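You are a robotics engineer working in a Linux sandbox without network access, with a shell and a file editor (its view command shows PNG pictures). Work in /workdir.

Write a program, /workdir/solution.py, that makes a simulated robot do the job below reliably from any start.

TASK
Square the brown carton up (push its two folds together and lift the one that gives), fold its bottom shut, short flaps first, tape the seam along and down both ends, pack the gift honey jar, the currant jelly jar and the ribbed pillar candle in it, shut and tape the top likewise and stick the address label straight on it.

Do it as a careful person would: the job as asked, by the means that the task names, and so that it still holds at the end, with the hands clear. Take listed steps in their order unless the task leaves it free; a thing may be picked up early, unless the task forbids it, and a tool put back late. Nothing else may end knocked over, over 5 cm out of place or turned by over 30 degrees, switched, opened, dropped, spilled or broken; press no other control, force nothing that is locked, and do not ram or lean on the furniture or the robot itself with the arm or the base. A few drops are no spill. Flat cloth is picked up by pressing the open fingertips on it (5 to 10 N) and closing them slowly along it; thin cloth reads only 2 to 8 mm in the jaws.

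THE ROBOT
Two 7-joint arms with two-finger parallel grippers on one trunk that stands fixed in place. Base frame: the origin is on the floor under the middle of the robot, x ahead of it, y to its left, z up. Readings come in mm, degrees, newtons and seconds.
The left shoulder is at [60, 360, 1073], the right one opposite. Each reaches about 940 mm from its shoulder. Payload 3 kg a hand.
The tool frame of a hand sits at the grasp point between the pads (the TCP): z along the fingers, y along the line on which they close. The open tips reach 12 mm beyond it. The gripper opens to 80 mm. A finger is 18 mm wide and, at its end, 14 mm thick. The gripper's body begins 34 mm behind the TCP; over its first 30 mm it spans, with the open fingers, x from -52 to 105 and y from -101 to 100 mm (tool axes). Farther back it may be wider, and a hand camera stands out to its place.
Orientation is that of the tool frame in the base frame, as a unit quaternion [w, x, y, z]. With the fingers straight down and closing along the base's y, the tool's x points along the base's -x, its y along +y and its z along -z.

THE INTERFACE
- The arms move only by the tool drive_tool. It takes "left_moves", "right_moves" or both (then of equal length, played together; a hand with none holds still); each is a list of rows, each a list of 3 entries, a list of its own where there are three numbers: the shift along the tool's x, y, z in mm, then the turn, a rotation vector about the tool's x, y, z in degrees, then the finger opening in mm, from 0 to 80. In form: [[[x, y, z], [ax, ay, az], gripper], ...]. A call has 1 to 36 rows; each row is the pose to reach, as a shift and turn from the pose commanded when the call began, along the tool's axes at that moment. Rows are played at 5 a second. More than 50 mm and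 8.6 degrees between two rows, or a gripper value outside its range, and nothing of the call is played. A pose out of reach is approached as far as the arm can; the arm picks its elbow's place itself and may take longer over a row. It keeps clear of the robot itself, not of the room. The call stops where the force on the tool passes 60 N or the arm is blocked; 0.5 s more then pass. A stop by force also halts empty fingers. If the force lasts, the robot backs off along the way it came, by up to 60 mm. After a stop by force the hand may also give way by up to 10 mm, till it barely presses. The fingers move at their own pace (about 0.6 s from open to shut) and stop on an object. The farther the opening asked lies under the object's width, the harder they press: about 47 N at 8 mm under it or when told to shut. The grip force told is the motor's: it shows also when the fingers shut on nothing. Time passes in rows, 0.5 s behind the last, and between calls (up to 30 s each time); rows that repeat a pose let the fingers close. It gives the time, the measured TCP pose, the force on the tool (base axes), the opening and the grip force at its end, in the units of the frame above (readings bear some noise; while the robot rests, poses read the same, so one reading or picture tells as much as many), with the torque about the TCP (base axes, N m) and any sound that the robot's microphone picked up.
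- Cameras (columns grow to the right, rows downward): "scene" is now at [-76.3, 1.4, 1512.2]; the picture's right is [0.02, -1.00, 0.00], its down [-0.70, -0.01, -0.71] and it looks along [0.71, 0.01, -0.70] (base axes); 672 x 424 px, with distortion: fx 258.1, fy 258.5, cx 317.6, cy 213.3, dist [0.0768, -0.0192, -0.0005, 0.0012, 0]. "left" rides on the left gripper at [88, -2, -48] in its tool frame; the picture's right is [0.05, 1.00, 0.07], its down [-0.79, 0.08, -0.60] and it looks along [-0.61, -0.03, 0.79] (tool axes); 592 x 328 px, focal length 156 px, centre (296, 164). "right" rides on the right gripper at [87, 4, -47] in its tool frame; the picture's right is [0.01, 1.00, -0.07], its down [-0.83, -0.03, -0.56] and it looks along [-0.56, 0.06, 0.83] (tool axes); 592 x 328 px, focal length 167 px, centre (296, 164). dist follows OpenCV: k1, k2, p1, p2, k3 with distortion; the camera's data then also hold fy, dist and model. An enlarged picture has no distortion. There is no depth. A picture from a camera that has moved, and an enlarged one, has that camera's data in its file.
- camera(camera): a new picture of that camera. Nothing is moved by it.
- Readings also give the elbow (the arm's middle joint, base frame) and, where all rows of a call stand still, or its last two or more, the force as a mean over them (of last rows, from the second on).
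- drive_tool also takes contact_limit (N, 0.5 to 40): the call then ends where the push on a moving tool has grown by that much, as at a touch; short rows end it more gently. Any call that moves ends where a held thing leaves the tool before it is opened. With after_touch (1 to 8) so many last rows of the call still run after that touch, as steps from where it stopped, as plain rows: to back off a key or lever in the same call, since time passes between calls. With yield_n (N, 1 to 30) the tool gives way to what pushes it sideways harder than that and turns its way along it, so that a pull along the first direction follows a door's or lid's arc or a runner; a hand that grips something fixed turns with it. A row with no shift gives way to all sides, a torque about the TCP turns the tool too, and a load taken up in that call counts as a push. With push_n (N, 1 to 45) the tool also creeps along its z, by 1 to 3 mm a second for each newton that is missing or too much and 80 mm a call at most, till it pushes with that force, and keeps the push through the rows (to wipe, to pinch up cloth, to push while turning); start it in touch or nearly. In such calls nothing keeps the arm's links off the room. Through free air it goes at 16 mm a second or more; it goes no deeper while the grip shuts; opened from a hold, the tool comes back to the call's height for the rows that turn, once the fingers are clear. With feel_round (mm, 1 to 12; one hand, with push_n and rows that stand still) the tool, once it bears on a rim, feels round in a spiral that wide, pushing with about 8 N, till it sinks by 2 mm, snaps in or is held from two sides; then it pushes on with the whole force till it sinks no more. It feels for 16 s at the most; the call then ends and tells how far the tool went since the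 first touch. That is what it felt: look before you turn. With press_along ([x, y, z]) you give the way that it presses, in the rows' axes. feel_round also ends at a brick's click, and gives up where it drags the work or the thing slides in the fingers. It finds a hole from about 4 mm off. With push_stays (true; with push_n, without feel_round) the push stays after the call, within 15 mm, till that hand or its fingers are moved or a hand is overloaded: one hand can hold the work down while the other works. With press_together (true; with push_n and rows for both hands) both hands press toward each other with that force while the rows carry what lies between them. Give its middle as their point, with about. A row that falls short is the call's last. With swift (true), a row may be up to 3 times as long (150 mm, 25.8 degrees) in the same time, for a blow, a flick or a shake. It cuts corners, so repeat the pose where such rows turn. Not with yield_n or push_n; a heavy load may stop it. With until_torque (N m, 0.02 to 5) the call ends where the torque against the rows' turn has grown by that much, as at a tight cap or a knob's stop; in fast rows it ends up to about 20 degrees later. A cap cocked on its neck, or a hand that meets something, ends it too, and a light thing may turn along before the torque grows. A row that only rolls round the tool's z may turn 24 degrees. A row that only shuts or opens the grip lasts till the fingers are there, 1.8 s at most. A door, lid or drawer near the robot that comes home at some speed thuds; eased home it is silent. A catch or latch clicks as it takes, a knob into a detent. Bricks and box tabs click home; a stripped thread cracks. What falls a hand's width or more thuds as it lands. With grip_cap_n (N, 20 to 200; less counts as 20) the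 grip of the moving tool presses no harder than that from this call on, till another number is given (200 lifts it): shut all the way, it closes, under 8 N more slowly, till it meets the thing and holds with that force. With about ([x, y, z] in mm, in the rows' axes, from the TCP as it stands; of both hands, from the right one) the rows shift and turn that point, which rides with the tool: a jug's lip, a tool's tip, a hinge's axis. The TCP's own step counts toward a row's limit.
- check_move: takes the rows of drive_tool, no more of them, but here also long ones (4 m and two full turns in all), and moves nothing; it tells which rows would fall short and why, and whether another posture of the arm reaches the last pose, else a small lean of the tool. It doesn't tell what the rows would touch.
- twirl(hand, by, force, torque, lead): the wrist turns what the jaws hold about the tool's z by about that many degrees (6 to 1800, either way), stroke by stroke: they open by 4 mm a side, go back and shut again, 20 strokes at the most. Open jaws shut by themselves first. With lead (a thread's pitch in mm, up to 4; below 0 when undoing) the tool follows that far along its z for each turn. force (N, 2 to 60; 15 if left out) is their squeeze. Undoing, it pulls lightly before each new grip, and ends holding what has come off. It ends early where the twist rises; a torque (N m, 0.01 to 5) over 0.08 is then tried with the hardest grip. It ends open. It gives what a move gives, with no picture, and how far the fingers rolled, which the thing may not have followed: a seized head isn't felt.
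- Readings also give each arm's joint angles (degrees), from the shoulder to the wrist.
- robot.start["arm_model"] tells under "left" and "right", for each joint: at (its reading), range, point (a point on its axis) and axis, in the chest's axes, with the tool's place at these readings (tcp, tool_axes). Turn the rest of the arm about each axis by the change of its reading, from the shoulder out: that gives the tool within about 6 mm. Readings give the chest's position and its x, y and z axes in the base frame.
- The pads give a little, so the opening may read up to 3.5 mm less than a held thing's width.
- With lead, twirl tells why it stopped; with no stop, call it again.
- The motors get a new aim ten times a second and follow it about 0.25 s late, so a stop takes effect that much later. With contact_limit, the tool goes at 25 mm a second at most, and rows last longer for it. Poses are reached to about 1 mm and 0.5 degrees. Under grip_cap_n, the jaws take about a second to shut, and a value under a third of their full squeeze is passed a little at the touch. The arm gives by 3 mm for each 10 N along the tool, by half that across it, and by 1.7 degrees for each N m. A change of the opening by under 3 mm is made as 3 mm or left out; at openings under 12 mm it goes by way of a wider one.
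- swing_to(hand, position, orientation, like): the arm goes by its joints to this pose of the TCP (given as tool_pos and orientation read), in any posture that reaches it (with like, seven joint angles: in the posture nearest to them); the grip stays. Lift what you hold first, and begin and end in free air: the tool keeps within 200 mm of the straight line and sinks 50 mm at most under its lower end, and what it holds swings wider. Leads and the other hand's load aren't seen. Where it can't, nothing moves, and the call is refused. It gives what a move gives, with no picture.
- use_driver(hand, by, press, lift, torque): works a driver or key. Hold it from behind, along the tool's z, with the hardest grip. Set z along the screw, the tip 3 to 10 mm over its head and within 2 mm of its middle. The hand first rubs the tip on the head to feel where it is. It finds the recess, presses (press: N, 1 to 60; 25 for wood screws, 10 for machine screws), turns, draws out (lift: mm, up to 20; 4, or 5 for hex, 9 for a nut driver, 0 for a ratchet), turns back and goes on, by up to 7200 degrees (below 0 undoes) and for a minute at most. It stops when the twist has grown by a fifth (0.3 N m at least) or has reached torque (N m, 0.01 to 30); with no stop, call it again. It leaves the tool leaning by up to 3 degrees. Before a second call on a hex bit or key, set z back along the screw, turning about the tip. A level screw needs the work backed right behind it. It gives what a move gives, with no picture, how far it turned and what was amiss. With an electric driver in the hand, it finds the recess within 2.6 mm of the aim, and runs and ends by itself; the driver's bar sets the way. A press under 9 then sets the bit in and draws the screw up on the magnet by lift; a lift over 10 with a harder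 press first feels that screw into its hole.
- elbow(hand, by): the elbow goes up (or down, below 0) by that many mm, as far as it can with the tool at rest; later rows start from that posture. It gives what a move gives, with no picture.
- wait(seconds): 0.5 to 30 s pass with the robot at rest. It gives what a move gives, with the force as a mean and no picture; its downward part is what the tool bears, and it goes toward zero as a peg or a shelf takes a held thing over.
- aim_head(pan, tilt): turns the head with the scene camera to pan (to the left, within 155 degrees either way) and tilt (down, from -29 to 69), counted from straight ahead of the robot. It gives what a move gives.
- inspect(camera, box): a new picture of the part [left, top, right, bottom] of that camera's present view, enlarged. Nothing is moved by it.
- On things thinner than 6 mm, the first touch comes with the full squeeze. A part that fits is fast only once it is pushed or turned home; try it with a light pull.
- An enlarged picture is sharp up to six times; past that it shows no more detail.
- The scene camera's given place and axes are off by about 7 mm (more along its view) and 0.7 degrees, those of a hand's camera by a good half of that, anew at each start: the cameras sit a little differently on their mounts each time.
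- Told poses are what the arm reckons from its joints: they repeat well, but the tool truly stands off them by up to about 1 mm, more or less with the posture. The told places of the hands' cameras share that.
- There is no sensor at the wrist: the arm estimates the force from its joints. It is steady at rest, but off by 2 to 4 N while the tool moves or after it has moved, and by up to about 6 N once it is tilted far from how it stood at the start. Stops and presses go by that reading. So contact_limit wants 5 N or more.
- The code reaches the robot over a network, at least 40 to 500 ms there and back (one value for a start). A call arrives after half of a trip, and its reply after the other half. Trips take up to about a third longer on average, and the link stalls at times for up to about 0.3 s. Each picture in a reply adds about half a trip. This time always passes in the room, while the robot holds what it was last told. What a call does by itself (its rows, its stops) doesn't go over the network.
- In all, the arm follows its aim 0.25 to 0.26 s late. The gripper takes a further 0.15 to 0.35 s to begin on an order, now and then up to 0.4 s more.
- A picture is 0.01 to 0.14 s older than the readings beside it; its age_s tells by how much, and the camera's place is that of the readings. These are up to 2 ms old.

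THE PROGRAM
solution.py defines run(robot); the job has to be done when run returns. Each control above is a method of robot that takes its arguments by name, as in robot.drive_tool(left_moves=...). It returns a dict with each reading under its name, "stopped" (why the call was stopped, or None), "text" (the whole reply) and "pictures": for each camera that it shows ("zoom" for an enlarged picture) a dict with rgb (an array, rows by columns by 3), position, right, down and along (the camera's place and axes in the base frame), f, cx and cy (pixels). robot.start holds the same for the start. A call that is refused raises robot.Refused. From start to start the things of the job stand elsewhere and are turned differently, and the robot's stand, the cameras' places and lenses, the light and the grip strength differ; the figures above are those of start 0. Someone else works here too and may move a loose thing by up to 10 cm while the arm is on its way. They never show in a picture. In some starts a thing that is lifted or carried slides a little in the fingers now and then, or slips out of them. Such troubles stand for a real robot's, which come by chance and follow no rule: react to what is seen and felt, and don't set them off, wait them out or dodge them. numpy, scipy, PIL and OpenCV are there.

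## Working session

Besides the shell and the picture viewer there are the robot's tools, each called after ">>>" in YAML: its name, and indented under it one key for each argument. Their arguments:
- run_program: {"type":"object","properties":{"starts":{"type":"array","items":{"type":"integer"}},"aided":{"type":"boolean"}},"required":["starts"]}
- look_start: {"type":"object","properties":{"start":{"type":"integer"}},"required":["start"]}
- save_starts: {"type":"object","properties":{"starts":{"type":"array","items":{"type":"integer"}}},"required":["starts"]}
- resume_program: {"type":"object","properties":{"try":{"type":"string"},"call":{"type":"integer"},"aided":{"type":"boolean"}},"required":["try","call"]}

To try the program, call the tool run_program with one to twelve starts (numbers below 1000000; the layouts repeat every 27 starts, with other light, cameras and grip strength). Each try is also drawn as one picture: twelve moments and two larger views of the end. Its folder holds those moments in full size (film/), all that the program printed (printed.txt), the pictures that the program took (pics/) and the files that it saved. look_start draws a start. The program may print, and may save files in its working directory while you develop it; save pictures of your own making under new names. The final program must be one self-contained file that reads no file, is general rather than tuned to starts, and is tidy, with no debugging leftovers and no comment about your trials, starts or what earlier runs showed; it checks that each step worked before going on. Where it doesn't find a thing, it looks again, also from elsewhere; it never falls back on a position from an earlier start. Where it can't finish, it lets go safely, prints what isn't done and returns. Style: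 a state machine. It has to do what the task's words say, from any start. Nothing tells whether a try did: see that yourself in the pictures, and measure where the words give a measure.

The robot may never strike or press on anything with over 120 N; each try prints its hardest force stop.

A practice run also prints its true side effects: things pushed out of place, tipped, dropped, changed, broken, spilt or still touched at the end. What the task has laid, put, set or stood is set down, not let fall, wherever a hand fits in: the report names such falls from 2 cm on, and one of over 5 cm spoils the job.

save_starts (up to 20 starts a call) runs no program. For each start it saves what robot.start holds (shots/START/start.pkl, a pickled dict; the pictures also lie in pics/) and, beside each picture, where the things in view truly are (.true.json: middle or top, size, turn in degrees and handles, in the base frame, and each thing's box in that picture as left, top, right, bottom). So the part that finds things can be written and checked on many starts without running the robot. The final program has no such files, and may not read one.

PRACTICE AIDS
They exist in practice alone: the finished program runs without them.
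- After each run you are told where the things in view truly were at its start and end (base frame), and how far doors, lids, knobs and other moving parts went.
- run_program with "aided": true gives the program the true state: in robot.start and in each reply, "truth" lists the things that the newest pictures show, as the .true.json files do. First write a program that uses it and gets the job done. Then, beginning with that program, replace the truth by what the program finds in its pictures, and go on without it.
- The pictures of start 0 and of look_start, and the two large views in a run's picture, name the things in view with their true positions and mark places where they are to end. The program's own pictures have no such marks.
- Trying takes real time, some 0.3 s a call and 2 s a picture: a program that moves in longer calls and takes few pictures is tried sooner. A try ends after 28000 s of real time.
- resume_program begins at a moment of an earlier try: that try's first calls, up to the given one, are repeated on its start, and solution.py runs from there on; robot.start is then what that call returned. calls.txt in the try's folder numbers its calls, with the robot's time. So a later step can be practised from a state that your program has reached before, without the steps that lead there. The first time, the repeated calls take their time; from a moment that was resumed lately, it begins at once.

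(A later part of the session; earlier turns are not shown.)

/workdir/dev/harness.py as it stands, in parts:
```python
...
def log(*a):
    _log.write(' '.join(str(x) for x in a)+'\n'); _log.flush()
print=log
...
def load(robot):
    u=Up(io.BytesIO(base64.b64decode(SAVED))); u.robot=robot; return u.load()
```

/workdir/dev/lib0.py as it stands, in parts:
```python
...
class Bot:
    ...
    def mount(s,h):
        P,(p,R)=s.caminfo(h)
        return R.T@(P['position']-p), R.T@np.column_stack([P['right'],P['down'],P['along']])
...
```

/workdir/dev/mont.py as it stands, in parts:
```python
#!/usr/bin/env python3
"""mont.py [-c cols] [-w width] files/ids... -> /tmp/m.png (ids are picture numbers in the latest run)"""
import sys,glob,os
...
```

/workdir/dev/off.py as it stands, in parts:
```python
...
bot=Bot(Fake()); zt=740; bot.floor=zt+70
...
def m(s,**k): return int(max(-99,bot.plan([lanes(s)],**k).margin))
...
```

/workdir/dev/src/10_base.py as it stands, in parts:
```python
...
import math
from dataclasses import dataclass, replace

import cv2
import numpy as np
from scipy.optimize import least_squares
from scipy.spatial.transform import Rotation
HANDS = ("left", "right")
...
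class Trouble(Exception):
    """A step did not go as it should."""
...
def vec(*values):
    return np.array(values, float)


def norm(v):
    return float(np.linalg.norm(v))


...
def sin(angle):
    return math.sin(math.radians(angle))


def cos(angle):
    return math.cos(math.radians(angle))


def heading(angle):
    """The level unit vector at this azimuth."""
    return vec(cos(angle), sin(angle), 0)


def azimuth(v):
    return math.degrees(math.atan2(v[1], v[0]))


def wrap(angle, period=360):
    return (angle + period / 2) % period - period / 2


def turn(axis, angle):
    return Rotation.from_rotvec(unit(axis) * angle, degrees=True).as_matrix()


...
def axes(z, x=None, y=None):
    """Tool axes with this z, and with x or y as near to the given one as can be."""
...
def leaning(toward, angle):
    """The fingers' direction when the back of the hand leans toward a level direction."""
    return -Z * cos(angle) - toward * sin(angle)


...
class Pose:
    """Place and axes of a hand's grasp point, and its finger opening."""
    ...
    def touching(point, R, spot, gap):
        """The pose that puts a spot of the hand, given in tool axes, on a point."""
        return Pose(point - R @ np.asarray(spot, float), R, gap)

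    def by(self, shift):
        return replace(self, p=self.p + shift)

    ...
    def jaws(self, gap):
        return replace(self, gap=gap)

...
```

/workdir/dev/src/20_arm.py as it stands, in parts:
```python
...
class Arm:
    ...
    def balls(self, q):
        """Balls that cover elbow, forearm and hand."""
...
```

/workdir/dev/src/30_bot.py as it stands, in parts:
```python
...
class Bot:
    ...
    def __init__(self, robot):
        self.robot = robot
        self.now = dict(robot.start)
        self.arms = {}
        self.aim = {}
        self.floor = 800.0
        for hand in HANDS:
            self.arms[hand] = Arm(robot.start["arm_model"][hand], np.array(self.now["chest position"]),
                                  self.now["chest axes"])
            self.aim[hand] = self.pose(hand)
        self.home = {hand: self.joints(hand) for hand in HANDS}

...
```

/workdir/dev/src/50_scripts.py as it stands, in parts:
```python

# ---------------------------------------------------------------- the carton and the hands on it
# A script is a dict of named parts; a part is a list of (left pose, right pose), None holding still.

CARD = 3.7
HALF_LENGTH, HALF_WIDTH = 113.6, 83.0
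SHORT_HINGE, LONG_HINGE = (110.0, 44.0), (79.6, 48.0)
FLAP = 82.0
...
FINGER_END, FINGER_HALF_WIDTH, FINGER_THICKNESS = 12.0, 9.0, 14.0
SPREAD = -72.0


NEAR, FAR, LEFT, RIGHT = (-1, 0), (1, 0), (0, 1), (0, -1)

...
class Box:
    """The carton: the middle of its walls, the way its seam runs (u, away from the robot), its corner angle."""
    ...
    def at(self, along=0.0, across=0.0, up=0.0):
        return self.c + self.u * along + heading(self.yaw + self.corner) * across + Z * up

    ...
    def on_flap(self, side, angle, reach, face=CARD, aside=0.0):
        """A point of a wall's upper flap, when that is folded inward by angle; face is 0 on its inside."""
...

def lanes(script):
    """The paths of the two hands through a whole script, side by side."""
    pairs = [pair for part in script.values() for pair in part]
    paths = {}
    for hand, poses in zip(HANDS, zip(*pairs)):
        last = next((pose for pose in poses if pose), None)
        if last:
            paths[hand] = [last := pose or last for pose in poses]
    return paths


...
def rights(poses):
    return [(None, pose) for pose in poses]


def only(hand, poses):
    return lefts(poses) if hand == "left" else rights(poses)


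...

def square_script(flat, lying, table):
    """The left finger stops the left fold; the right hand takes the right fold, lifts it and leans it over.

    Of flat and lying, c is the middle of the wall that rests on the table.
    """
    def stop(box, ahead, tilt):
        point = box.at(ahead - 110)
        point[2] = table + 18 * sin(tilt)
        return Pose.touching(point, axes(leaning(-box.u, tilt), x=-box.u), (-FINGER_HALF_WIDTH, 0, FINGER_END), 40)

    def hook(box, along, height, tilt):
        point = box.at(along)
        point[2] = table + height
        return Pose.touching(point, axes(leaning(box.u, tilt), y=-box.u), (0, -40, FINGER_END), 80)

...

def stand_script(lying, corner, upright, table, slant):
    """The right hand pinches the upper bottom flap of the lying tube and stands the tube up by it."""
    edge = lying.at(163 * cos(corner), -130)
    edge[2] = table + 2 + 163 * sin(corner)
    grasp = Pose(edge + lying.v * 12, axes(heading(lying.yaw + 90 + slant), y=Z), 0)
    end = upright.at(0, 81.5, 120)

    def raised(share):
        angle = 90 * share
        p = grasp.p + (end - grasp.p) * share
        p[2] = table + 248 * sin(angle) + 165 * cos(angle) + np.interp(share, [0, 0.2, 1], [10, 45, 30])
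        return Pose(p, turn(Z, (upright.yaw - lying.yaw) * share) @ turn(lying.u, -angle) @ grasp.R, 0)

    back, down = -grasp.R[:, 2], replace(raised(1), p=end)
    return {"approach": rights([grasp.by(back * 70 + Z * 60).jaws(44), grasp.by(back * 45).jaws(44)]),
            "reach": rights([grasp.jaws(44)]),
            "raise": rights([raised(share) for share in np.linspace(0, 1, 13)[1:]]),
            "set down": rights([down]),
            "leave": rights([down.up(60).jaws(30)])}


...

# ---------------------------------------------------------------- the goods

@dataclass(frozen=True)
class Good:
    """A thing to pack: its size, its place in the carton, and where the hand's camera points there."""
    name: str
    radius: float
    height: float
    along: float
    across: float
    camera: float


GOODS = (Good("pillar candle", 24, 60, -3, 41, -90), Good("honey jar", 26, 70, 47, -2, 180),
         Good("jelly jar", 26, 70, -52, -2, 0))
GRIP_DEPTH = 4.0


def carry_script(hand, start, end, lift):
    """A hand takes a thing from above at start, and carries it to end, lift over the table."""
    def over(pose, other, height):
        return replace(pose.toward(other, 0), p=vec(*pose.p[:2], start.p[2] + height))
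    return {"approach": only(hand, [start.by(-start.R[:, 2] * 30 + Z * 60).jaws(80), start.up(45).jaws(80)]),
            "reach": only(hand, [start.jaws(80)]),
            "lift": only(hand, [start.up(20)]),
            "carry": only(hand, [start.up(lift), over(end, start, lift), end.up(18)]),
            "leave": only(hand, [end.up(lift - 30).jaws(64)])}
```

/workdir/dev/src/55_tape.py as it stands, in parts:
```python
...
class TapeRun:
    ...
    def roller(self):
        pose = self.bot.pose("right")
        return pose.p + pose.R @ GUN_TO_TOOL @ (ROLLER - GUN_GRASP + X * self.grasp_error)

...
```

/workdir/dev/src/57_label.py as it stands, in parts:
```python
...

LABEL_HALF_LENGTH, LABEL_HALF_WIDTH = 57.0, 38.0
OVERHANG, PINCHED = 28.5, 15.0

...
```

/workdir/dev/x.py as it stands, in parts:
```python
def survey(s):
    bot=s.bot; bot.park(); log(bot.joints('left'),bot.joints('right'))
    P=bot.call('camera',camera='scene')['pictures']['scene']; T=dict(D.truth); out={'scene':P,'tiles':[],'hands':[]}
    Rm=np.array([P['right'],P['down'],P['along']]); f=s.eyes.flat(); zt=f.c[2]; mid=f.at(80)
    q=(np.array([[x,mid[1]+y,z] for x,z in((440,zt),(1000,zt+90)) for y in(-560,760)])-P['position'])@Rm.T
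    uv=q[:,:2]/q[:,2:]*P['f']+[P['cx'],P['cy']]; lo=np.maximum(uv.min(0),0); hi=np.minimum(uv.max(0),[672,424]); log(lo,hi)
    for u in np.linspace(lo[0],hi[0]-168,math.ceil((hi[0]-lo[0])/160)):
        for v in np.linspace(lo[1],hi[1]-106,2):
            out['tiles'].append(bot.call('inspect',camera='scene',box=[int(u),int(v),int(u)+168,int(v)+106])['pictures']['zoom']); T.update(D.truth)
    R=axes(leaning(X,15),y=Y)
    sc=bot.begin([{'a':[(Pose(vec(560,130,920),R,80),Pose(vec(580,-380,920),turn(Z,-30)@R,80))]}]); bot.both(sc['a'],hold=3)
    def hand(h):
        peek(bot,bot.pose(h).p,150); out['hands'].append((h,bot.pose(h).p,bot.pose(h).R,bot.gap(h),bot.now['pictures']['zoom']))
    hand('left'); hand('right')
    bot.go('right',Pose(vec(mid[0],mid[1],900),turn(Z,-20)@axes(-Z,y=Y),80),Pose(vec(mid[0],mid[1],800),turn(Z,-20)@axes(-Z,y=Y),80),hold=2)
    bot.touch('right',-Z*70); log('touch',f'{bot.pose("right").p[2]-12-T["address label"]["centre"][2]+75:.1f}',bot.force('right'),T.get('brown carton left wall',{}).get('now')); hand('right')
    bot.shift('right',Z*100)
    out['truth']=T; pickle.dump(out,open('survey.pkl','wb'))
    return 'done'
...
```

```bash
cd /workdir/dev; python - <<'E'
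s=open('src/50_scripts.py').read()
a=s.index('CARD = 3.7'); b=s.index('def lanes(script)')
open('src/50_scripts.py','w').write(s[:a].replace('the carton and the hands on it','the hands on the carton')+s[b:])
body=s[a:b].replace("SPREAD = -72.0\n\n\nNEAR, FAR, LEFT, RIGHT = (-1, 0), (1, 0), (0, 1), (0, -1)","SPREAD = -72.0\nWALLS = NEAR, FAR, LEFT, RIGHT = (-1, 0), (1, 0), (0, 1), (0, -1)")
open('src/35_things.py','w').write('\n\n# ---------------------------------------------------------------- the things of the job\n\n'+body.rstrip()+'\n')
E
cat > src/40_vision.py <<'E'


# ---------------------------------------------------------------- pictures

class View:
    """An enlarged picture, with its camera's place put right by a mount error (turn and shift in its own axes)."""

    def __init__(self, picture, mount):
        told = np.column_stack([picture["right"], picture["down"], picture["along"]])
        self.picture = picture
        self.axes = told @ Rotation.from_rotvec(mount[:3], degrees=True).as_matrix()
        self.eye = vec(*picture["position"]) + told @ mount[3:]
        self.focal, self.centre = picture["f"], vec(picture["cx"] - 0.5, picture["cy"] - 0.5)

    @cached_property
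    def logs(self):
        """Logarithms of the colours: their differences do not depend on the light."""
        return np.log(cv2.GaussianBlur(np.float32(self.picture["rgb"]), (0, 0), 0.7) + 10)

    def pixel(self, points):
        seen = (points - self.eye) @ self.axes
        return seen[..., :2] / np.maximum(seen[..., 2:], 1) * self.focal + self.centre

    def shows(self, points):
        pixels = self.pixel(points)
        return ((pixels > 1) & (pixels < np.array(self.logs.shape[1::-1]) - 2)).all(-1)

    def at_pixels(self, pixels):
        where = [pixels[..., 1], pixels[..., 0]]
        return np.stack([ndimage.map_coordinates(self.logs[..., i], where, order=1, mode="nearest") for i in range(3)], -1)

    def colour(self, points):
        return self.at_pixels(self.pixel(points))

    def onto(self, points, height):
        """Moves points along their lines of sight to this height."""
        sight = points - self.eye
        return self.eye + sight * (height - self.eye[2]) / sight[..., 2:]


def grid(middle, half, step):
    """Level points around a middle, as an array of rows (x) by columns (y)."""
    x, y = (np.arange(-h, h + step / 2, step) for h in np.broadcast_to(half, 2))
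    return middle + x[:, None, None] * X + y[None, :, None] * Y


def ring(angles):
    return np.array([heading(angle) for angle in angles])


def contrast(a, b, faint=0.08):
    """How clearly two colours differ, from 0 to 1."""
    step = np.linalg.norm(a - b, axis=-1) ** 2
    return step / (step + faint ** 2)


def is_red(colour):
    r, g, b = np.moveaxis(colour, -1, 0)
    return (r - g > 0.62) & (g - b < 0.5)


def is_yellow(colour):
    r, g, b = np.moveaxis(colour, -1, 0)
    return (g - b > 0.75) & (r - g < 0.4 * (g - b))


def patches(mask, points, least):
    """The points of each connected patch of a mask, the largest first."""
    labels, count = ndimage.label(mask)
    sizes = np.bincount(labels.ravel())
    return [points[labels == i] for i in sorted(range(1, count + 1), key=lambda i: -sizes[i]) if sizes[i] >= least]


def rectangle(points):
    """Middle, direction, length and width of the least rectangle around level points."""
    (x, y), (a, b), angle = cv2.minAreaRect(np.float32(points[:, :2]))
    return vec(x, y, points[0, 2]), wrap(angle if a > b else angle + 90, 180), max(a, b), min(a, b)


def finger_pixels(view, pose, doubt):
    """Where the ends of a hand's white fingers are, and the pixels that show them."""
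    def marks(side, spots):
        return np.array([pose.p + pose.R @ vec(FINGER_HALF_WIDTH, side * (pose.gap / 2 + y), z) for y, z in spots])

    heights = (-3, 0, 3, 6, 9)
    pairs = [((10.2, z), (7.6, z)) for z in heights] + [((12.6, z), (15.4, z)) for z in heights]
    pairs += [((y, FINGER_END - 1.5), (y, FINGER_END + 1.5)) for y in (10.4, 11, 11.6, 12.2)]

    def match(side, shifts):
        inner, outer = (view.at_pixels(view.pixel(marks(side, spots)) + shifts[:, None]).min(-1) for spots in zip(*pairs))
        return np.tanh(0.6 * (inner - outer)).mean(1)

    scale = view.focal / ((pose.p - view.eye) @ view.axes[:, 2])
    shifts = grid(np.zeros(3), doubt, doubt / 45).reshape(-1, 3)[:, :2] * scale
    common = shifts[np.argmax(match(1, shifts) + match(-1, shifts))]
    shifts = common + grid(np.zeros(3), 5, 0.2).reshape(-1, 3)[:, :2] * scale
    sightings = []
    for side in (1, -1):
        score, end = match(side, shifts), marks(side, [(11.4, 6)])[0]
        if score.max() > 0.25:
            sightings.append((end, view.pixel(end) + shifts[score.argmax()]))
    return sightings


def round_tops(view, places, radius, coloured):
    """Those of the places that are the middle of a coloured disc, with their scores, the clearest first."""
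    places = places.reshape(-1, 3)
    places = places[coloured(view.colour(places)) & view.shows(places)]
    spokes = ring(range(0, 360, 12))
    filled = coloured(view.colour(places[:, None] + spokes * radius * 0.7)).mean(1)
    rim = contrast(*(view.colour(places[:, None] + spokes * (radius + off)) for off in (-1.5, 1.5)), 0.2)
    away = (places - view.eye)[:, :2] @ spokes[:, :2].T
    score, found = filled * (rim * np.where(away > 0, 1.3, 0.7)).mean(1), []
    for i in np.argsort(-score)[:(score > 0.4).sum()]:
        if all(norm(places[i] - other) > 1.8 * radius for other, _ in found):
            found.append((places[i], score[i]))
    return found


# ---------------------------------------------------------------- fitting the carton to a picture

def slabs(box, upper, lower):
    """Walls and flaps of an upright carton, each as a corner and three edges; upper and lower are flap angles."""
    parts = []
    for wall, up, down in zip(WALLS, upper, lower):
        half, rim = (LONG_HINGE[0], SHORT_HINGE[1]) if wall[0] else (SHORT_HINGE[0], LONG_HINGE[1])
        for angle, length, width, mirror in ((0, -2 * rim, half, 1), (up, FLAP - 1, half - 3, 1), (down, FLAP - 1, half - 3, -1)):
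            spots = ((0, 0, -width), (length, 0, -width), (0, 0, width), (0, CARD, -width))
            corner, *ends = ((box.on_flap(wall, angle, *spot) - box.c) * vec(1, 1, mirror) for spot in spots)
            parts.append([box.c + corner, *(end - corner for end in ends)])
    return np.array(parts)


def lying_slabs(box):
    """The same of a carton that lies on a long wall, whose middle is box.c."""
    tube = Box(heading(box.corner) * LONG_HINGE[0] + Y * CARD, 0, box.corner)
    parts = slabs(tube, [0] * 4, [0] * 4) @ np.array([box.u, Z, -box.v])
    parts[:, 0] += box.c
    return parts


EDGE_MARKS = np.array([[(1, t, end, face), (0, 1, 0, 0)] for t in np.linspace(0.08, 0.92, 7) for end in (0, 1) for face in (0, 1)]
                      + [[(1, end, t, face), (0, 0, 1, 0)] for t in np.linspace(0.05, 0.95, 10) for end in (0, 1) for face in (0, 1)])


def hidden(points, eye, parts, balls):
    """Which points lie behind slabs or balls."""
    sight = eye - points
    sight /= np.linalg.norm(sight, axis=1, keepdims=True)
    to_slab = np.linalg.inv(parts[:, 1:])
    start, way = (points - parts[:, :1]) @ to_slab, sight @ to_slab + 1e-12
    low, high = -start / way, (1 - start) / way
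    inside = np.maximum(low, high).min(2) - np.maximum(np.minimum(low, high).max(2), 0)
    aside = np.linalg.norm(np.cross(balls[:, None, :3] - points, sight), axis=2)
    return (inside > 0.3).any(0) | (aside < balls[:, 3:]).any(0)


def fit_slabs(view, shape, guess, doubt, balls):
    """The figures near guess for which the edges of shape(figures) lie on edges of the picture, and how well they do."""
    def marks(figures):
        return np.einsum("mek,skx->esmx", EDGE_MARKS, shape(figures)).reshape(2, -1, 3)

    random, span = np.random.default_rng(0), np.arange(-70, 70.1, 0.5)
    figures, spread = vec(*guess), np.diag(doubt) ** 2
    for blur in (5, 2.5, 1.2, 0.6):
        points, along = marks(figures)
        shown = ~hidden(points, view.eye, shape(figures), balls) & view.shows(points)
        if shown.sum() < 60:
            return figures, 0.0
        pixels = view.pixel(points[shown])
        along = view.pixel(points[shown] + 0.01 * along[shown]) - pixels
        along /= np.linalg.norm(along, axis=1, keepdims=True)
        normal = along[:, ::-1] * (1, -1)
        lines = pixels[:, None] + span[:, None] * normal[:, None]
        colours = np.mean([view.at_pixels(lines + along[:, None] * off) for off in (-3, 0, 3)], 0)
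        edge = contrast(np.roll(colours, 2, 1), np.roll(colours, -2, 1), 0.15)
        edge[:, :3] = edge[:, -3:] = 0
        edge = np.sqrt(edge) * (edge == ndimage.maximum_filter1d(edge, 3, 1))
        fading = -0.5 * (np.arange(-6 * blur // 1, 6 * blur + 1) / (2 * blur)) ** 2
        near_edge = np.exp(ndimage.grey_dilation(np.log(edge + 1e-3), structure=fading[None]))
        slopes = np.array([((view.pixel(marks(figures + 0.1 * step)[0][shown]) - pixels) * normal).sum(1) / 0.1
                           for step in np.eye(len(figures))])
        start = figures
        for _ in range(4):
            tries = random.multivariate_normal(figures, spread, 1500)
            columns = np.clip(np.rint(2 * (tries - start) @ slopes).astype(int) + len(span) // 2, 0, len(span) - 1)
            score = near_edge[np.arange(len(pixels)), columns].mean(1)
            best = tries[np.argsort(0.001 * (((tries - guess) / doubt) ** 2).sum(1) - score)[:60]]
            figures, spread = best[:20].mean(0), 1.3 * np.cov(best.T) + np.diag(doubt) ** 2 * (0.01 * blur) ** 2
    return figures, float(score.max())
E
cat > src/45_eyes.py <<'E'


# ---------------------------------------------------------------- finding things

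BENCH, BENCH_HALF = vec(720, -170, 0), (270, 720)
MOUNT_DOUBT = vec(0.7, 0.7, 0.7, 6, 6, 9)


class Eyes:
    """Finds the things of the job. Each finder raises Trouble where it does not see its thing."""

    def __init__(self, bot):
        self.bot = bot
        self.mounts = {camera: np.zeros(6) for camera in ("scene", *HANDS)}
        self.lenses = {camera: {**bot.now["pictures"][camera], "rgb": None} for camera in self.mounts}
        self.sizes = {camera: vec(*bot.now["pictures"][camera]["rgb"].shape[1::-1]) for camera in self.mounts}
        self.held_at = {hand: bot.pose(hand) for hand in HANDS}
        self.table = 750.0

    def look(self, middle, half, camera="scene", height=0.0):
        """An enlarged picture of the room around a point."""
        corners = middle + np.array(list(product((-1, 1), repeat=3))) * (*np.broadcast_to(half, 2), height)
        if camera in HANDS:
            now, then = self.bot.pose(camera), self.held_at[camera]
            corners = then.p + (corners - now.p) @ now.R @ then.R.T
        size = self.sizes[camera]
        pixels = np.clip(View(self.lenses[camera], self.mounts[camera]).pixel(corners), 0, size)
        extent = size * np.clip(((np.ptp(pixels, axis=0) + 8) / size).max(), 1 / 6, 1)
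        low = np.clip((pixels.min(0) + pixels.max(0) - extent) / 2, 0, size - extent)
        reply = self.bot.call("inspect", camera=camera, box=[int(edge) for edge in (*low, *(low + extent))])
        return View(reply["pictures"]["zoom"], self.mounts[camera])

    def overview(self):
        return self.look(BENCH + Z * self.table, BENCH_HALF)

    def calibrate(self, camera, hands):
        """Finds how a camera truly sits, from where it sees the open fingers."""
        sightings = []
        for hand in hands:
            pose = self.bot.pose(hand)
            view = self.look(pose.p, 100 if camera == "scene" else 55, camera, 15)
            sightings += [(view.picture, *seen) for seen in finger_pixels(view, pose, 45 if camera == "scene" else 14)]
        if len(sightings) < 2 * len(hands):
            raise Trouble(f"the {camera} camera does not see the fingers")

        def misses(mount):
            views = [View(picture, mount) for picture, _, _ in sightings]
            return np.concatenate([(view.pixel(point) - pixel) * norm(point - view.eye) / view.focal / 0.6
                                   for view, (_, point, pixel) in zip(views, sightings)] + [mount / MOUNT_DOUBT])

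        found = least_squares(misses, np.zeros(6))
        if np.abs(found.fun).max() > 5:
            raise Trouble(f"the {camera} camera's sightings of the fingers disagree")
        self.mounts[camera] = found.x

    def arm_balls(self):
        return np.vstack([self.bot.arms[hand].balls(self.bot.joints(hand)) for hand in HANDS])

    def flat_carton(self, view):
        """Roughly where the flat carton lies: the best oblong of its size that is warmer in colour than its surround."""
        points = grid(BENCH + Z * (self.table + 8), (330, 720), 4)
        colour = view.colour(points)
        warmth = np.float32(1.5 * colour[..., 0] - colour[..., 2])
        rise = np.stack(np.gradient(cv2.GaussianBlur(warmth, (0, 0), 1.5)), -1)
        best = (0.25, None)
        for yaw in range(-180, 0, 3):
            box, sides = Box(np.zeros(3), yaw), []
            for out, along, reach, length in ((box.u, box.v, 188, 125), (box.v, box.u, 128, 185)):
                for sign in (1, -1):
                    line = np.zeros((121, 121), np.float32)
                    ends = [tuple(int(round(c)) for c in 60 + (sign * out * reach + along * end)[1::-1] / 4) for end in (-length, length)]
                    cv2.line(line, *ends, 1)
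                    sides.append(cv2.filter2D(np.tanh(-sign * rise @ out[:2] / 0.05), -1, line / line.sum()))
            score = (np.mean(sides, 0) + np.min(sides, 0)) / 2 * (np.abs(points[..., 0] - BENCH[0]) < 200)
            if score.max() > best[0]:
                best = (score.max(), Box(points.reshape(-1, 3)[score.argmax()] - box.u * 80 - Z * 8, yaw, 2))
        if best[1] is None:
            raise Trouble("the flat carton is not to be seen")
        return best[1]

    def lying_carton(self, guess, doubt=(10, 10, 2, 0.1)):
        def box(figures):
            return Box(vec(*figures[:2], self.table), *figures[2:])

        view = self.look(guess.at(80 * cos(guess.corner)) + Z * 80 * sin(guess.corner), (190, 215), height=50 * sin(guess.corner))
        figures, fit = fit_slabs(view, lambda figures: lying_slabs(box(figures)), (*guess.c[:2], guess.yaw, guess.corner),
                                 doubt, self.arm_balls())
        if fit < 0.3:
            raise Trouble("the carton does not lie where it should")
        return box(figures)

    def table_edge(self, view, flat):
        """The table's front edge, as a Box on it whose u points over the table."""
        best = (0, None)
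        for yaw in np.arange(-20, 20.1, 0.5):
            edge = Box(vec(flat.at(80)[0] - 120, flat.at(80)[1], self.table), yaw)
            depths = np.arange(0, -200, -2.0)
            colour = view.colour(edge.c + depths[:, None, None] * edge.u + np.arange(-450, 450, 10)[:, None] * edge.v)
            darkening = np.median(np.tanh((colour[:-3] - colour[3:]).mean(2)), 1)
            if darkening.max() > best[0]:
                best = (darkening.max(), Box(edge.at(depths[darkening.argmax()] - 3), yaw))
        return best
E
python - <<'E'
f='src/10_base.py'; s=open(f).read()
s=s.replace("from dataclasses import dataclass, replace\n","from dataclasses import dataclass, replace\nfrom functools import cached_property\nfrom itertools import product\n").replace("from scipy.optimize","from scipy import ndimage\nfrom scipy.optimize")
open(f,'w').write(s)
E
cat > sv.py <<'E'
"""offline eyes on survey.pkl"""
from off import *
import off,os
class SBot:
    def __init__(s,f):
        s.S=S=pickle.load(open(f,'rb')); n=int(f.split('start')[-1].split('/')[0]); s.n=n; s.T=S['truth']
        s.now={'pictures':{k:S['scene'] for k in('scene','left','right')}}; s.arms=bot.arms; s.mode=None
    def joints(s,h): return vec(-15,-34,0,117,0,97,-15)
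    def pose(s,h):
        e=s.S['hands'][HANDS.index(h)]; s.last=e[4]; return Pose(e[1],e[2],e[3])
    def call(s,name,camera,box):
        if s.mode=='hand': return {'pictures':{'zoom':s.last}}
        P=s.S['scene']; k=672/(box[2]-box[0]); Q=dict(P,f=P['f']*k,cx=(P['cx']-box[0])*k,cy=(P['cy']-box[1])*k); out=np.zeros((424,672,3),np.uint8)
        for t in [P]+s.S['tiles']:
            r=Q['f']/t['f']; M=np.array([[r,0,Q['cx']-.5-r*(t['cx']-.5)],[0,r,Q['cy']-.5-r*(t['cy']-.5)]]); im=cv2.GaussianBlur(t['rgb'],(0,0),.45/r) if r<.8 else t['rgb']
            cv2.warpAffine(im,M,(672,424),out,borderMode=cv2.BORDER_TRANSPARENT)
        Q['rgb']=out; s.pic=Q; return {'pictures':{'zoom':Q}}
def eyes_of(f):
    b=SBot(f); e=Eyes(b); b.mode='hand'; e.calibrate('scene',HANDS); b.mode=None; e.table=b.S['hands'][2][1][2]-12-13.2; return b,e
FILES=sorted(glob.glob('/workdir/runs/*/survey.pkl'),key=lambda f:int(f.split('start')[-1].split('/')[0])%27)
def draw(view,parts=None,pts=None,balls=np.zeros((0,4))):
    im=view.picture['rgb'].copy()
    if parts is not None:
        pts=np.einsum("mek,skx->esmx",EDGE_MARKS,parts).reshape(2,-1,3)[0]; pts=pts[~hidden(pts,view.eye,parts,balls)]
    for u,v in view.pixel(np.array(pts)): cv2.circle(im,(int(u*8),int(v*8)),8,(0,255,255),-1,cv2.LINE_AA,3)
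    return im
def show(ims,c=2,w=672):
    ims=[cv2.resize(i,(w,w*424//672),interpolation=cv2.INTER_AREA) for i in ims]; ims+=[ims[0]*0]*(-len(ims)%c)
    cv2.imwrite('/tmp/m.png',np.vstack([np.hstack(ims[i:i+c]) for i in range(0,len(ims),c)])[:,:,::-1])
np.set_printoptions(precision=1)
E
cat > t4.py <<'E'
from sv import *
ims=[]
for f in FILES:
    t=time.time(); b,e=eyes_of(f); T=b.T; print(b.n,e.mounts['scene'],f'{e.table:.1f}',T['gift honey jar']['foot_top_z'],f'{time.time()-t:.1f}s')
    v=e.overview(); g=e.flat_carton(v); t1=time.time(); k=e.lying_carton(g); print('  flat',g.c,g.yaw,k.c,k.yaw,Box(vec(*T['brown carton inside']['top']),k.yaw).at(0,42),T['brown carton inside']['yaw'],f'{t1-t:.1f} {time.time()-t1:.1f}s')
    ims.append(draw(View(b.pic,e.mounts['scene']),lying_slabs(k)))
    sc,ed=e.table_edge(v,k); print('  edge',sc,ed.c,ed.yaw); pts=[ed.at(0,t) for t in range(-450,450,30)]
    for name,col,h in(('gift honey jar',is_yellow,70),('ribbed pillar candle',is_yellow,60),('currant jelly jar',is_red,70)):
        p=vec(*T[name]['centre'][:2],e.table+h); z=e.look(p,70); r=[(rad,*round_tops(z,grid(p,12,.5),rad,col)[0]) for rad in np.arange(22,26.1,.5) if round_tops(z,grid(p,12,1),rad,col)]
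        rad,q,s=max(r,key=lambda x:x[2]); c=z.colour(p[None]+X*8)[0]; print('  ',name,rad,q-p,f'{s:.2f} rg {c[0]-c[1]:.2f} gb {c[1]-c[2]:.2f}',[(q[:2],round(s,2)) for q,s in round_tops(v,grid(BENCH+Z*p[2],BENCH_HALF,2),rad,col)])
    ims.append(draw(v,pts=pts))
show(ims[:6])
E
python t4.py
```

```text
0 [-0.3 -0.1  0.1 -0.6  4.4 13.8] 743.0 [743.0, 813.0] 0.2s
  flat [ 770.4 -218.4  743. ] -96 [ 768.9 -216.1  743. ] -96.40097117794822 [ 771.7 -215.7  826. ] -96.0 0.9 0.2s
  edge 0.5208573 [ 543.4 -304.   743. ] 5.0
   gift honey jar 22.0 [-3.5 -2.   0. ] 0.88 rg 0.21 gb 1.50 [(array([672., 144.]), np.float64(0.64)), (array([610., 136.]), np.float64(0.63)), (array([738., 194.]), np.float64(0.61)), (array([696., 184.]), np.float64(0.46))]
   ribbed pillar candle 23.5 [-8.5 -3.   0. ] 0.89 rg 0.27 gb 1.05 [(array([750., 196.]), np.float64(0.64)), (array([684., 146.]), np.float64(0.59)), (array([618., 136.]), np.float64(0.57)), (array([706., 188.]), np.float64(0.47))]
   currant jelly jar 22.0 [-3.  0.  0.] 0.85 rg 0.92 gb -0.04 [(array([648., -58.]), np.float64(0.61)), (array([586., -54.]), np.float64(0.6)), (array([ 636., -580.]), np.float64(0.41)), (array([ 694., -596.]), np.float64(0.41))]
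6 [-0.   0.3 -0.5 -3.9  3.  -6.7] 746.6 [747.0, 817.0] 0.2s
  flat [ 717.3 -393.9  746.6] -72 [ 714.1 -393.7  746.6] -71.3507663513955 [ 716.8 -391.6  830. ] -71.0 0.9 0.3s
  edge 0.4512645 [ 489.8 -452.4  746.6] -7.5
   gift honey jar 22.0 [-5. -2.  0.] 0.95 rg 0.20 gb 2.10 [(array([770.,  44.]), np.float64(0.84)), (array([ 676., -138.]), np.float64(0.81)), (array([ 628., -130.]), np.float64(0.71)), (array([696.,  38.]), np.float64(0.7))]
   ribbed pillar candle 24.0 [-7.  0.  0.] 0.96 rg 0.33 gb 1.62 [(array([ 688., -140.]), np.float64(0.84)), (array([782.,  46.]), np.float64(0.76)), (array([ 640., -132.]), np.float64(0.76)), (array([714.,  38.]), np.float64(0.63))]
   currant jelly jar 22.0 [-3.  -1.5  0. ] 0.93 rg 1.10 gb 0.17 [(array([680.,   2.]), np.float64(0.75)), (array([ 642., -716.]), np.float64(0.54)), (array([614.,  -2.]), np.float64(0.54)), (array([ 558., -732.]), np.float64(0.51))]
7 [-0.7 -0.4  0.2 -5.   3.2 13.6] 748.1 [748.0, 818.0] 0.2s
  flat [ 681.6 -234.4  748.1] -84 [ 684.7 -234.4  748.1] -86.49295581628944 [ 685.9 -233.4  832. ] -86.0 0.9 0.3s
  edge 0.5464133 [ 498.8 -308.7  748.1] -4.5
   gift honey jar 22.0 [-2.  -0.5  0. ] 0.97 rg 0.19 gb 1.27 [(array([620.,  -4.]), np.float64(0.87)), (array([556.,  -4.]), np.float64(0.67)), (array([698., 126.]), np.float64(0.67)), (array([642., 118.]), np.float64(0.56)), (array([ 682., -480.]), np.float64(0.45)), (array([ 648., -528.]), np.float64(0.43))]
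   ribbed pillar candle 23.5 [-5.5 -1.5  0. ] 0.83 rg 0.22 gb 0.92 [(array([628.,  -4.]), np.float64(0.85)), (array([708., 130.]), np.float64(0.68)), (array([576.,  -4.]), np.float64(0.65)), (array([658., 120.]), np.float64(0.59)), (array([ 694., -486.]), np.float64(0.44)), (array([ 656., -534.]), np.float64(0.42))]
   currant jelly jar 22.0 [-2.5  0.   0. ] 0.90 rg 1.02 gb -0.17 [(array([724., -40.]), np.float64(0.66)), (array([468., 272.]), np.float64(0.44))]
13 [ 0.6  0.2 -0.1 -4.7 -0.2 -5.3] 738.0 [738.0, 808.0] 0.2s
  flat [ 718.4 -314.4  738. ] -96 [ 718.9 -316.5  738. ] -97.4985870488081 [ 724.6 -316.5  821. ] -97.0 0.9 0.3s
  edge 0.5075243 [ 497.7 -388.7  738. ] -4.5
   gift honey jar 22.0 [-7.  -0.5  0. ] 0.97 rg 0.17 gb 2.39 [(array([690., 104.]), np.float64(0.9)), (array([510., -84.]), np.float64(0.79)), (array([554., -90.]), np.float64(0.76)), (array([628.,  94.]), np.float64(0.71)), (array([474., 254.]), np.float64(0.47))]
   ribbed pillar candle 23.5 [-6.5  1.5  0. ] 0.89 rg 0.26 gb 1.39 [(array([696., 104.]), np.float64(0.84)), (array([564., -90.]), np.float64(0.8)), (array([518., -84.]), np.float64(0.77)), (array([638.,  96.]), np.float64(0.67)), (array([480., 258.]), np.float64(0.45))]
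   currant jelly jar 22.0 [-4.  0.  0.] 0.94 rg 1.14 gb 0.25 [(array([586.,  46.]), np.float64(0.8)), (array([ 646., -668.]), np.float64(0.5)), (array([ 576., -706.]), np.float64(0.49))]
```

View /tmp/m.png

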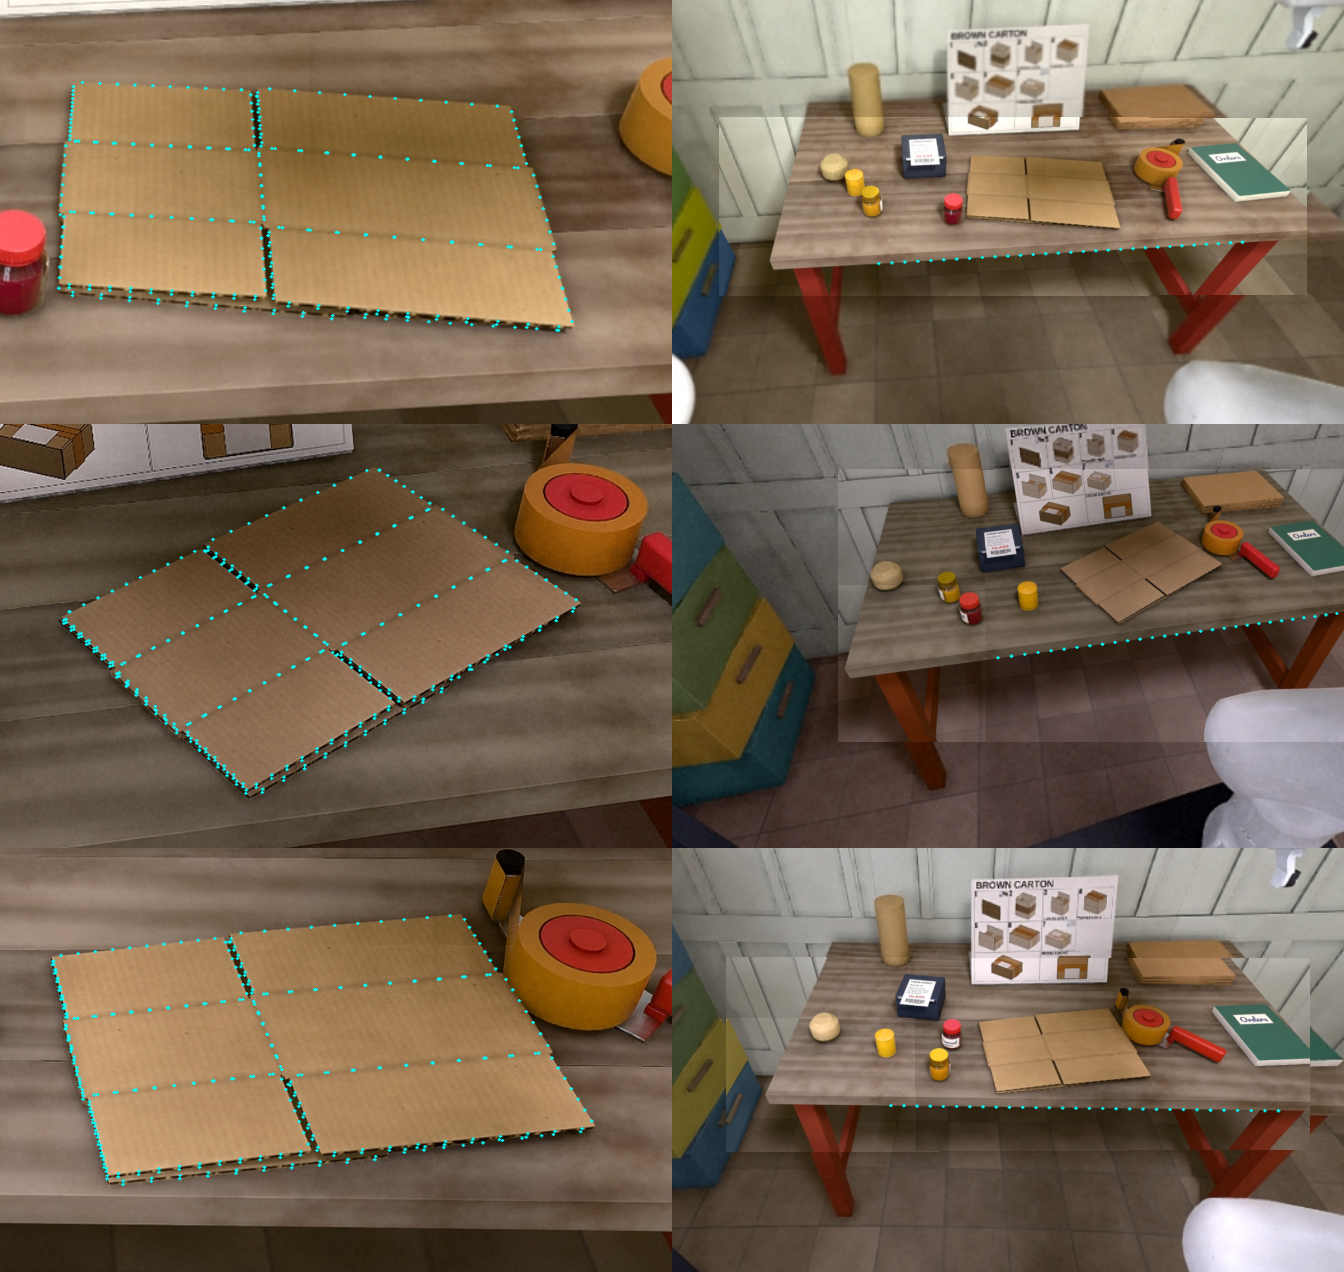

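```bash
cd /workdir/dev; python - <<'E'
s=open('src/50_scripts.py').read()
a=s.index('# ---------------------------------------------------------------- the goods')
s=s[:a]+'''def carry_script(hand, start, end, lift):
    """A hand takes a thing from above at start, and carries it to end, lift over the table."""
    return {"approach": only(hand, [start.by(-start.R[:, 2] * 30 + Z * 70).jaws(80), start.up(40).jaws(80)]),
            "reach": only(hand, [start.up(30).jaws(70), start.jaws(70)]),
            "lift": only(hand, [start.up(15)]),
            "carry": only(hand, [start.up(lift), end.up(start.p[2] + lift - end.p[2])]),
            "lower": only(hand, [end.up(14)]),
            "leave": only(hand, [end.up(lift - 30).jaws(60)])}


def nudged(flat, wall, offset, travel):
    """Where the flat carton ends when its far (LEFT) or right (FAR) edge is pushed, offset from the middle."""
    angle = math.degrees(travel * offset / 110 ** 2)
    middle = flat.at(80) - turn(Z, angle / 2) @ Box(flat.c, flat.yaw).out(wall) * travel
    return Box(middle - heading(flat.yaw + angle) * 80, flat.yaw + angle, flat.corner)


def nudge_script(flat, wall, offset, travel):
    """The open right hand leans over the flat carton and draws it along by an edge."""
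    def fingers(travel, gap=0.0):
        box = replace(nudged(flat, wall, offset, travel), corner=90)
        out = box.out(wall)
        point = box.at(80, 0, 2) + out * (gap + (191 if wall[0] else 132)) + np.cross(Z, out) * offset
        return Pose.touching(point, axes(leaning(-out, 25), x=out), (-FINGER_HALF_WIDTH, 0, FINGER_END), 80)

    return {"approach": rights([fingers(0, 8).by(Z * 110 - X * 30), fingers(0, 8).up(12)]),
            "push": rights([fingers(0, 8)] + [fingers(travel * share) for share in np.linspace(0, 1, 6)]),
            "leave": rights([fingers(travel, 6).up(10), fingers(travel, 6).up(110)])}
'''
s=s.replace('''def square_script(flat, lying, table):''','''def square_script(flat, lying):''').replace('''    def stop(box, ahead, tilt):
        point = box.at(ahead - 110)
        point[2] = table + 18 * sin(tilt)
''','''    def stop(box, ahead, tilt):
        point = box.at(ahead - 110, 0, 18 * sin(tilt))
''').replace('''        point = box.at(along)
        point[2] = table + height
        return Pose.touching(point, axes(leaning(box.u''','''        return Pose.touching(box.at(along, 0, height), axes(leaning(box.u''')
s=s.replace('''def stand_script(lying, corner, upright, table, slant):''','''def stand_script(lying, upright, slant):''').replace('''    edge = lying.at(163 * cos(corner), -130)
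    edge[2] = table + 2 + 163 * sin(corner)
''','''    edge = lying.at(163 * cos(lying.corner), 0, 2 + 163 * sin(lying.corner)) - lying.v * 130
''').replace("p[2] = table + 248","p[2] = lying.c[2] + 248")
open('src/50_scripts.py','w').write(s)
open('src/35_things.py','a').write('''

@dataclass(frozen=True)
class Good:
    """A thing to pack: the radius and height of its round top, and the height at which it is gripped."""
    name: str
    radius: float
    top: float
    grip: float


GOODS = CANDLE, HONEY, JELLY = (Good("pillar candle", 23.5, 56, 56), Good("honey jar", 22, 70, 66),
                                Good("jelly jar", 22, 70, 66))
LABEL_HALF_LENGTH, LABEL_HALF_WIDTH, LABEL_HEIGHT = 57.0, 38.0, 75.5
GUN_HUB, GUN_HANDLE = (37, 8, 53), (-88, -18, 29)
''')
s=open('src/57_label.py').read(); s=s.replace("LABEL_HALF_LENGTH, LABEL_HALF_WIDTH = 57.0, 38.0\n",""); open('src/57_label.py','w').write(s)

s=open('src/40_vision.py').read()
a=s.index('def round_tops'); b=s.index('# ---------------------------------------------------------------- fitting')
s=s[:a]+'''def round_tops(view, places, radius, coloured):
    """Those of the places that are the middle of a plain coloured disc, with their scores, the clearest first."""
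    places = places.reshape(-1, 3)
    spokes = ring(range(0, 360, 12))
    places = places[coloured(view.colour(places[:, None] + spokes[::6] * radius * 0.6)).all(1) & view.shows(places)]
    inside = view.colour(places[:, None] + spokes * radius * 0.75)
    plain = 1 - contrast(inside, np.median(inside, 1, keepdims=True), 0.3).mean(1)
    rim = contrast(*(view.colour(places[:, None] + spokes * (radius + off)) for off in (-1.3, 1.3)), 0.2)
    away = (places - view.eye)[:, :2] @ spokes[:, :2].T
    score, found = plain * (rim * np.where(away > 0, 1.4, 0.6)).mean(1), []
    for i in np.argsort(-score)[:(score > 0.45).sum()]:
        if all(norm(places[i] - other) > 1.8 * radius for other, _ in found):
            found.append((places[i], score[i]))
    return found


def neck(view, top):
    """How much the colour changes down the side under a round top: much on a jar, little on a candle."""
    sides = top + ring(azimuth(view.eye - top) + np.arange(-60, 61, 15)) * 22
    colour = view.colour(sides[:, None] - np.arange(5, 27)[:, None] * Z)
    return np.sort(np.linalg.norm(np.ptp(colour, axis=1), axis=1))[:3].mean()


'''+s[b:]
s=s.replace("(y, FINGER_END - 1.5), (y, FINGER_END + 1.5)","(y, 9.2), (y, 12.2)").replace("heights = (-3, 0, 3, 6, 9)","heights = (-4, -1, 2, 5, 8)")
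open('src/40_vision.py','w').write(s)

s=open('src/45_eyes.py').read()
a=s.index('    def calibrate'); b=s.index('        def misses')
s=s[:a]+'''    def sight_fingers(self, camera, hand):
        pose = self.bot.pose(hand)
        view = self.look(pose.p, 100 if camera == "scene" else (12, 55), camera, 15)
        return [(view.picture, *seen) for seen in finger_pixels(view, pose, 45 if camera == "scene" else 14)]

    def calibrate(self, camera, sightings):
        """Finds how a camera truly sits, from where it saw fingers. Tells how many of the sightings agree."""
'''+s[b:]
a=s.index('        found = least_squares'); b=s.index('    def arm_balls')
s=s[:a]+'''        found = least_squares(misses, np.zeros(6), loss="soft_l1", f_scale=2)
        self.mounts[camera] = found.x
        return int((np.abs(found.fun[:-6]).reshape(-1, 2).max(1) < 5).sum())

'''+s[b:]
a=s.index('    def table_edge')
s=s[:a]+'''    def upright_carton(self, guess, flaps, doubts):
        """The carton and the angles of its upper flaps, which are expected near flaps."""
        def box(figures):
            return Box(vec(*figures[:2], guess.c[2]), *figures[2:4])

        lower = [0 if guess.c[2] > self.table + 100 else 90] * 4
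        view = self.look(guess.at(up=20 - 20 * cos(lower[0])), (150, 200), height=100)
        figures, fit = fit_slabs(view, lambda figures: slabs(box(figures), figures[4:], lower),
                                 (*guess.c[:2], guess.yaw, guess.corner, *flaps), (9, 9, 2.5, 2, *doubts), self.arm_balls())
        if fit < 0.3:
            raise Trouble("the carton does not stand where it should")
        return box(figures), figures[4:]

    def table_edge(self, view, flat):
        """The table's front edge, as a Box on it whose u points over the table."""
        under = flat.at(80) - vec(100, 0, TABLE_TOP)
        depths, edges = np.arange(0, -200, -2.0), []
        for yaw in np.arange(-20, 20.1, 0.5):
            edge = Box(under, yaw)
            colour = view.colour(under + depths[:, None, None] * edge.u + np.arange(-450, 450, 10)[:, None] * edge.v)
            darkening = np.median((colour[:-3] - colour[3:]).mean(2), 1)
            edges.append((darkening.max(), Box(edge.at(depths[darkening.argmax()] - 3, 0, TABLE_TOP), yaw)))
        darkening, edge = max(edges, key=lambda found: found[0])
        if darkening < 0.1:
            raise Trouble("the table's edge is not to be seen")
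        return edge

    def label(self, view):
        """The address label on its feeder: a light oblong of its size with a dark surround."""
        def oblongs(view, points, level, area):
            light = ndimage.binary_fill_holes(view.colour(points).min(-1) > level)
            for patch in patches(light, points, 7000 / area):
                middle, yaw, length, width = rectangle(patch)
                if abs(length / 2 - LABEL_HALF_LENGTH) < 6 and abs(width / 2 - LABEL_HALF_WIDTH) < 5:
                    yield Box(middle, yaw)

        def rim(view, label, wider):
            return np.median(np.exp(view.colour(np.array([
                label.at(along, side * (LABEL_HALF_WIDTH + wider)) for side in (-1, 1) for along in range(-50, 51, 10)])).min(-1)))

        points = grid(BENCH + vec(60, 0, self.table + LABEL_HEIGHT), BENCH_HALF, 2)
        for level in np.arange(4.0, 5.3, 0.2):
            for rough in oblongs(view, points, level, 4):
                if rim(view, rough, -5) > 1.7 * rim(view, rough, 10):
                    close = self.look(rough.c, 90)
                    level = math.log((rim(close, rough, -4) + rim(close, rough, 10)) / 2)
                    for label in oblongs(close, grid(rough.c, 85, 0.5), level, 0.25):
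                        return label
        raise Trouble("the address label is not to be seen")

    def gun(self, view, middle=BENCH, half=BENCH_HALF):
        """The tape gun, by its red hub and handle; u runs from the handle to the roller."""
        def pairs(view, middle, half, step):
            points = grid(vec(*middle[:2], self.table + GUN_HUB[2]), half, step)
            red = ndimage.binary_opening(is_red(view.colour(points)), iterations=round(5 / step))
            parts = [rectangle(patch) for patch in patches(red, points, 2000 / step ** 2)]
            for (hub, _, across, narrow), (handle, _, length, _) in permutations(parts, 2):
                way = hub - view.onto(handle, self.table + GUN_HANDLE[2])
                if 60 < narrow <= across < 90 and 115 < length < 180 and abs(norm(way) - norm(stem)) < 15:
                    yaw = azimuth(way) - azimuth(stem)
                    yield Box(hub - turn(Z, yaw) @ GUN_HUB, yaw)

        stem = np.subtract(GUN_HUB, GUN_HANDLE)
        for rough in pairs(view, middle, half, 2.5):
            for gun in pairs(self.look(rough.at(-35, 0, 40), 140), rough.at(-35), 170, 1):
                return gun
        raise Trouble("the tape gun is not to be seen")

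    def top(self, view, good, middle, half):
        """The tops that may be this good's within half of a middle, with their scores."""
        coloured, found = is_red if good is JELLY else is_yellow, []
        for rough, _ in round_tops(view, grid(vec(*middle[:2], middle[2] + good.top), half, 2), good.radius, coloured):
            found += round_tops(view, grid(rough, 2, 0.5), good.radius, coloured)
        return sorted(found, key=lambda top: -top[1])

    def goods(self, view, middle, half, wanted):
        """Where the wanted goods stand on the table, within half of a middle."""
        yellow = [good for good in (CANDLE, HONEY) if good in wanted]
        tops = sorted((top for top, _ in self.top(view, HONEY, middle, half)[:len(yellow)]), key=lambda top: neck(view, top))
        rough = dict(zip(yellow, tops)) if len(tops) == len(yellow) else {}
        rough.update((JELLY, top) for top, _ in self.top(view, JELLY, middle, half)[:1])
        places = {}
        for good in wanted:
            tops = good in rough and self.top(view, good, view.onto(rough[good], self.table + good.top) - Z * good.top, 6)
            if not tops:
                raise Trouble(f"the {good.name} is not to be seen")
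            places[good] = tops[0][0] - Z * good.top
        return places

    def bare_places(self, view, edge, start):
        """Places with bare table all round: nothing there crosses the grain, which runs along the edge."""
        step = 3
        across = (start - edge.c) @ edge.v + np.arange(0, 700, step)
        points = edge.c + np.arange(6, 330, step)[:, None, None] * edge.u + across[:, None] * edge.v
        colour = view.colour(points)
        bare = (np.linalg.norm(np.roll(colour, 1, 1) - np.roll(colour, -1, 1), axis=2) < 0.17) & view.shows(points)
        room = ndimage.distance_transform_edt(np.pad(bare, 1))[1:-1, 1:-1] * step
        pieces, _ = ndimage.label(room > 12)
        on_table = np.isin(pieces, pieces[:, :300 // step]) & (room > 42)
        return points[::4, ::4][on_table[::4, ::4]]
'''
s=s.replace("MOUNT_DOUBT =","TABLE_TOP = 32.0\nMOUNT_DOUBT =")
open('src/45_eyes.py','w').write(s)
E
sed -i 's/from itertools import product/from itertools import permutations, product/' src/10_base.py
sed -i "s/e.calibrate('scene',HANDS)/b.agree=e.calibrate('scene',sum((e.sight_fingers('scene',h) for h in(*HANDS,'t')),[]))/; s/HANDS.index(h)\]; s.last/(*HANDS,'t').index(h)]; s.last/" sv.py
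cat > t4.py <<'E'
from sv import *
ims=[]
for f in FILES:
    t=time.time(); b,e=eyes_of(f); T=b.T; print(b.n,b.agree,e.mounts['scene'])
    v=e.overview(); k=e.lying_carton(e.flat_carton(v)); print('  flat',(k.c-Box(vec(*T['brown carton inside']['top']),k.yaw).at(0,42))[:2])
    ed=e.table_edge(v,k)
    for name,r in(('address label',e.label(v)),('red tape gun',e.gun(v))): print('  ',name,r.c,round(r.yaw,1),name in T and (T[name]['centre'],T[name]['yaw']))
    mid=vec(720,k.c[1]+370,e.table); z=e.look(mid,(220,330),height=35); G=e.goods(z,mid,(220,300),GOODS)
    for g,p in G.items(): tt=next(t for n,t in T.items() if g.name in n); print('  ',g.name,(p-tt['centre'])[:2],f'{neck(z,p+Z*g.top):.2f}',[round(float(s),2) for q,s in e.top(z,g,mid,(220,300))])
    ims.append(draw(z,pts=e.bare_places(z,ed,k.c))); print(f'{time.time()-t:.1f}s')
show(ims[:6])
E
python t4.py
```

```text
0 6 [-0.3 -0.1  0.1  0.8  2.5 13. ]
  flat [-1.9 -0.2]Traceback (most recent call last):
  File "/workdir/dev/t4.py", line 7, in <module>
    for name,r in(('address label',e.label(v)),('red tape gun',e.gun(v))): print('  ',name,r.c,round(r.yaw,1),name in T and (T[name]['centre'],T[name]['yaw']))
                                   ~~~~~~~^^^
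  File "<string>", line 818, in label
off.Trouble: the address label is not to be seen
```

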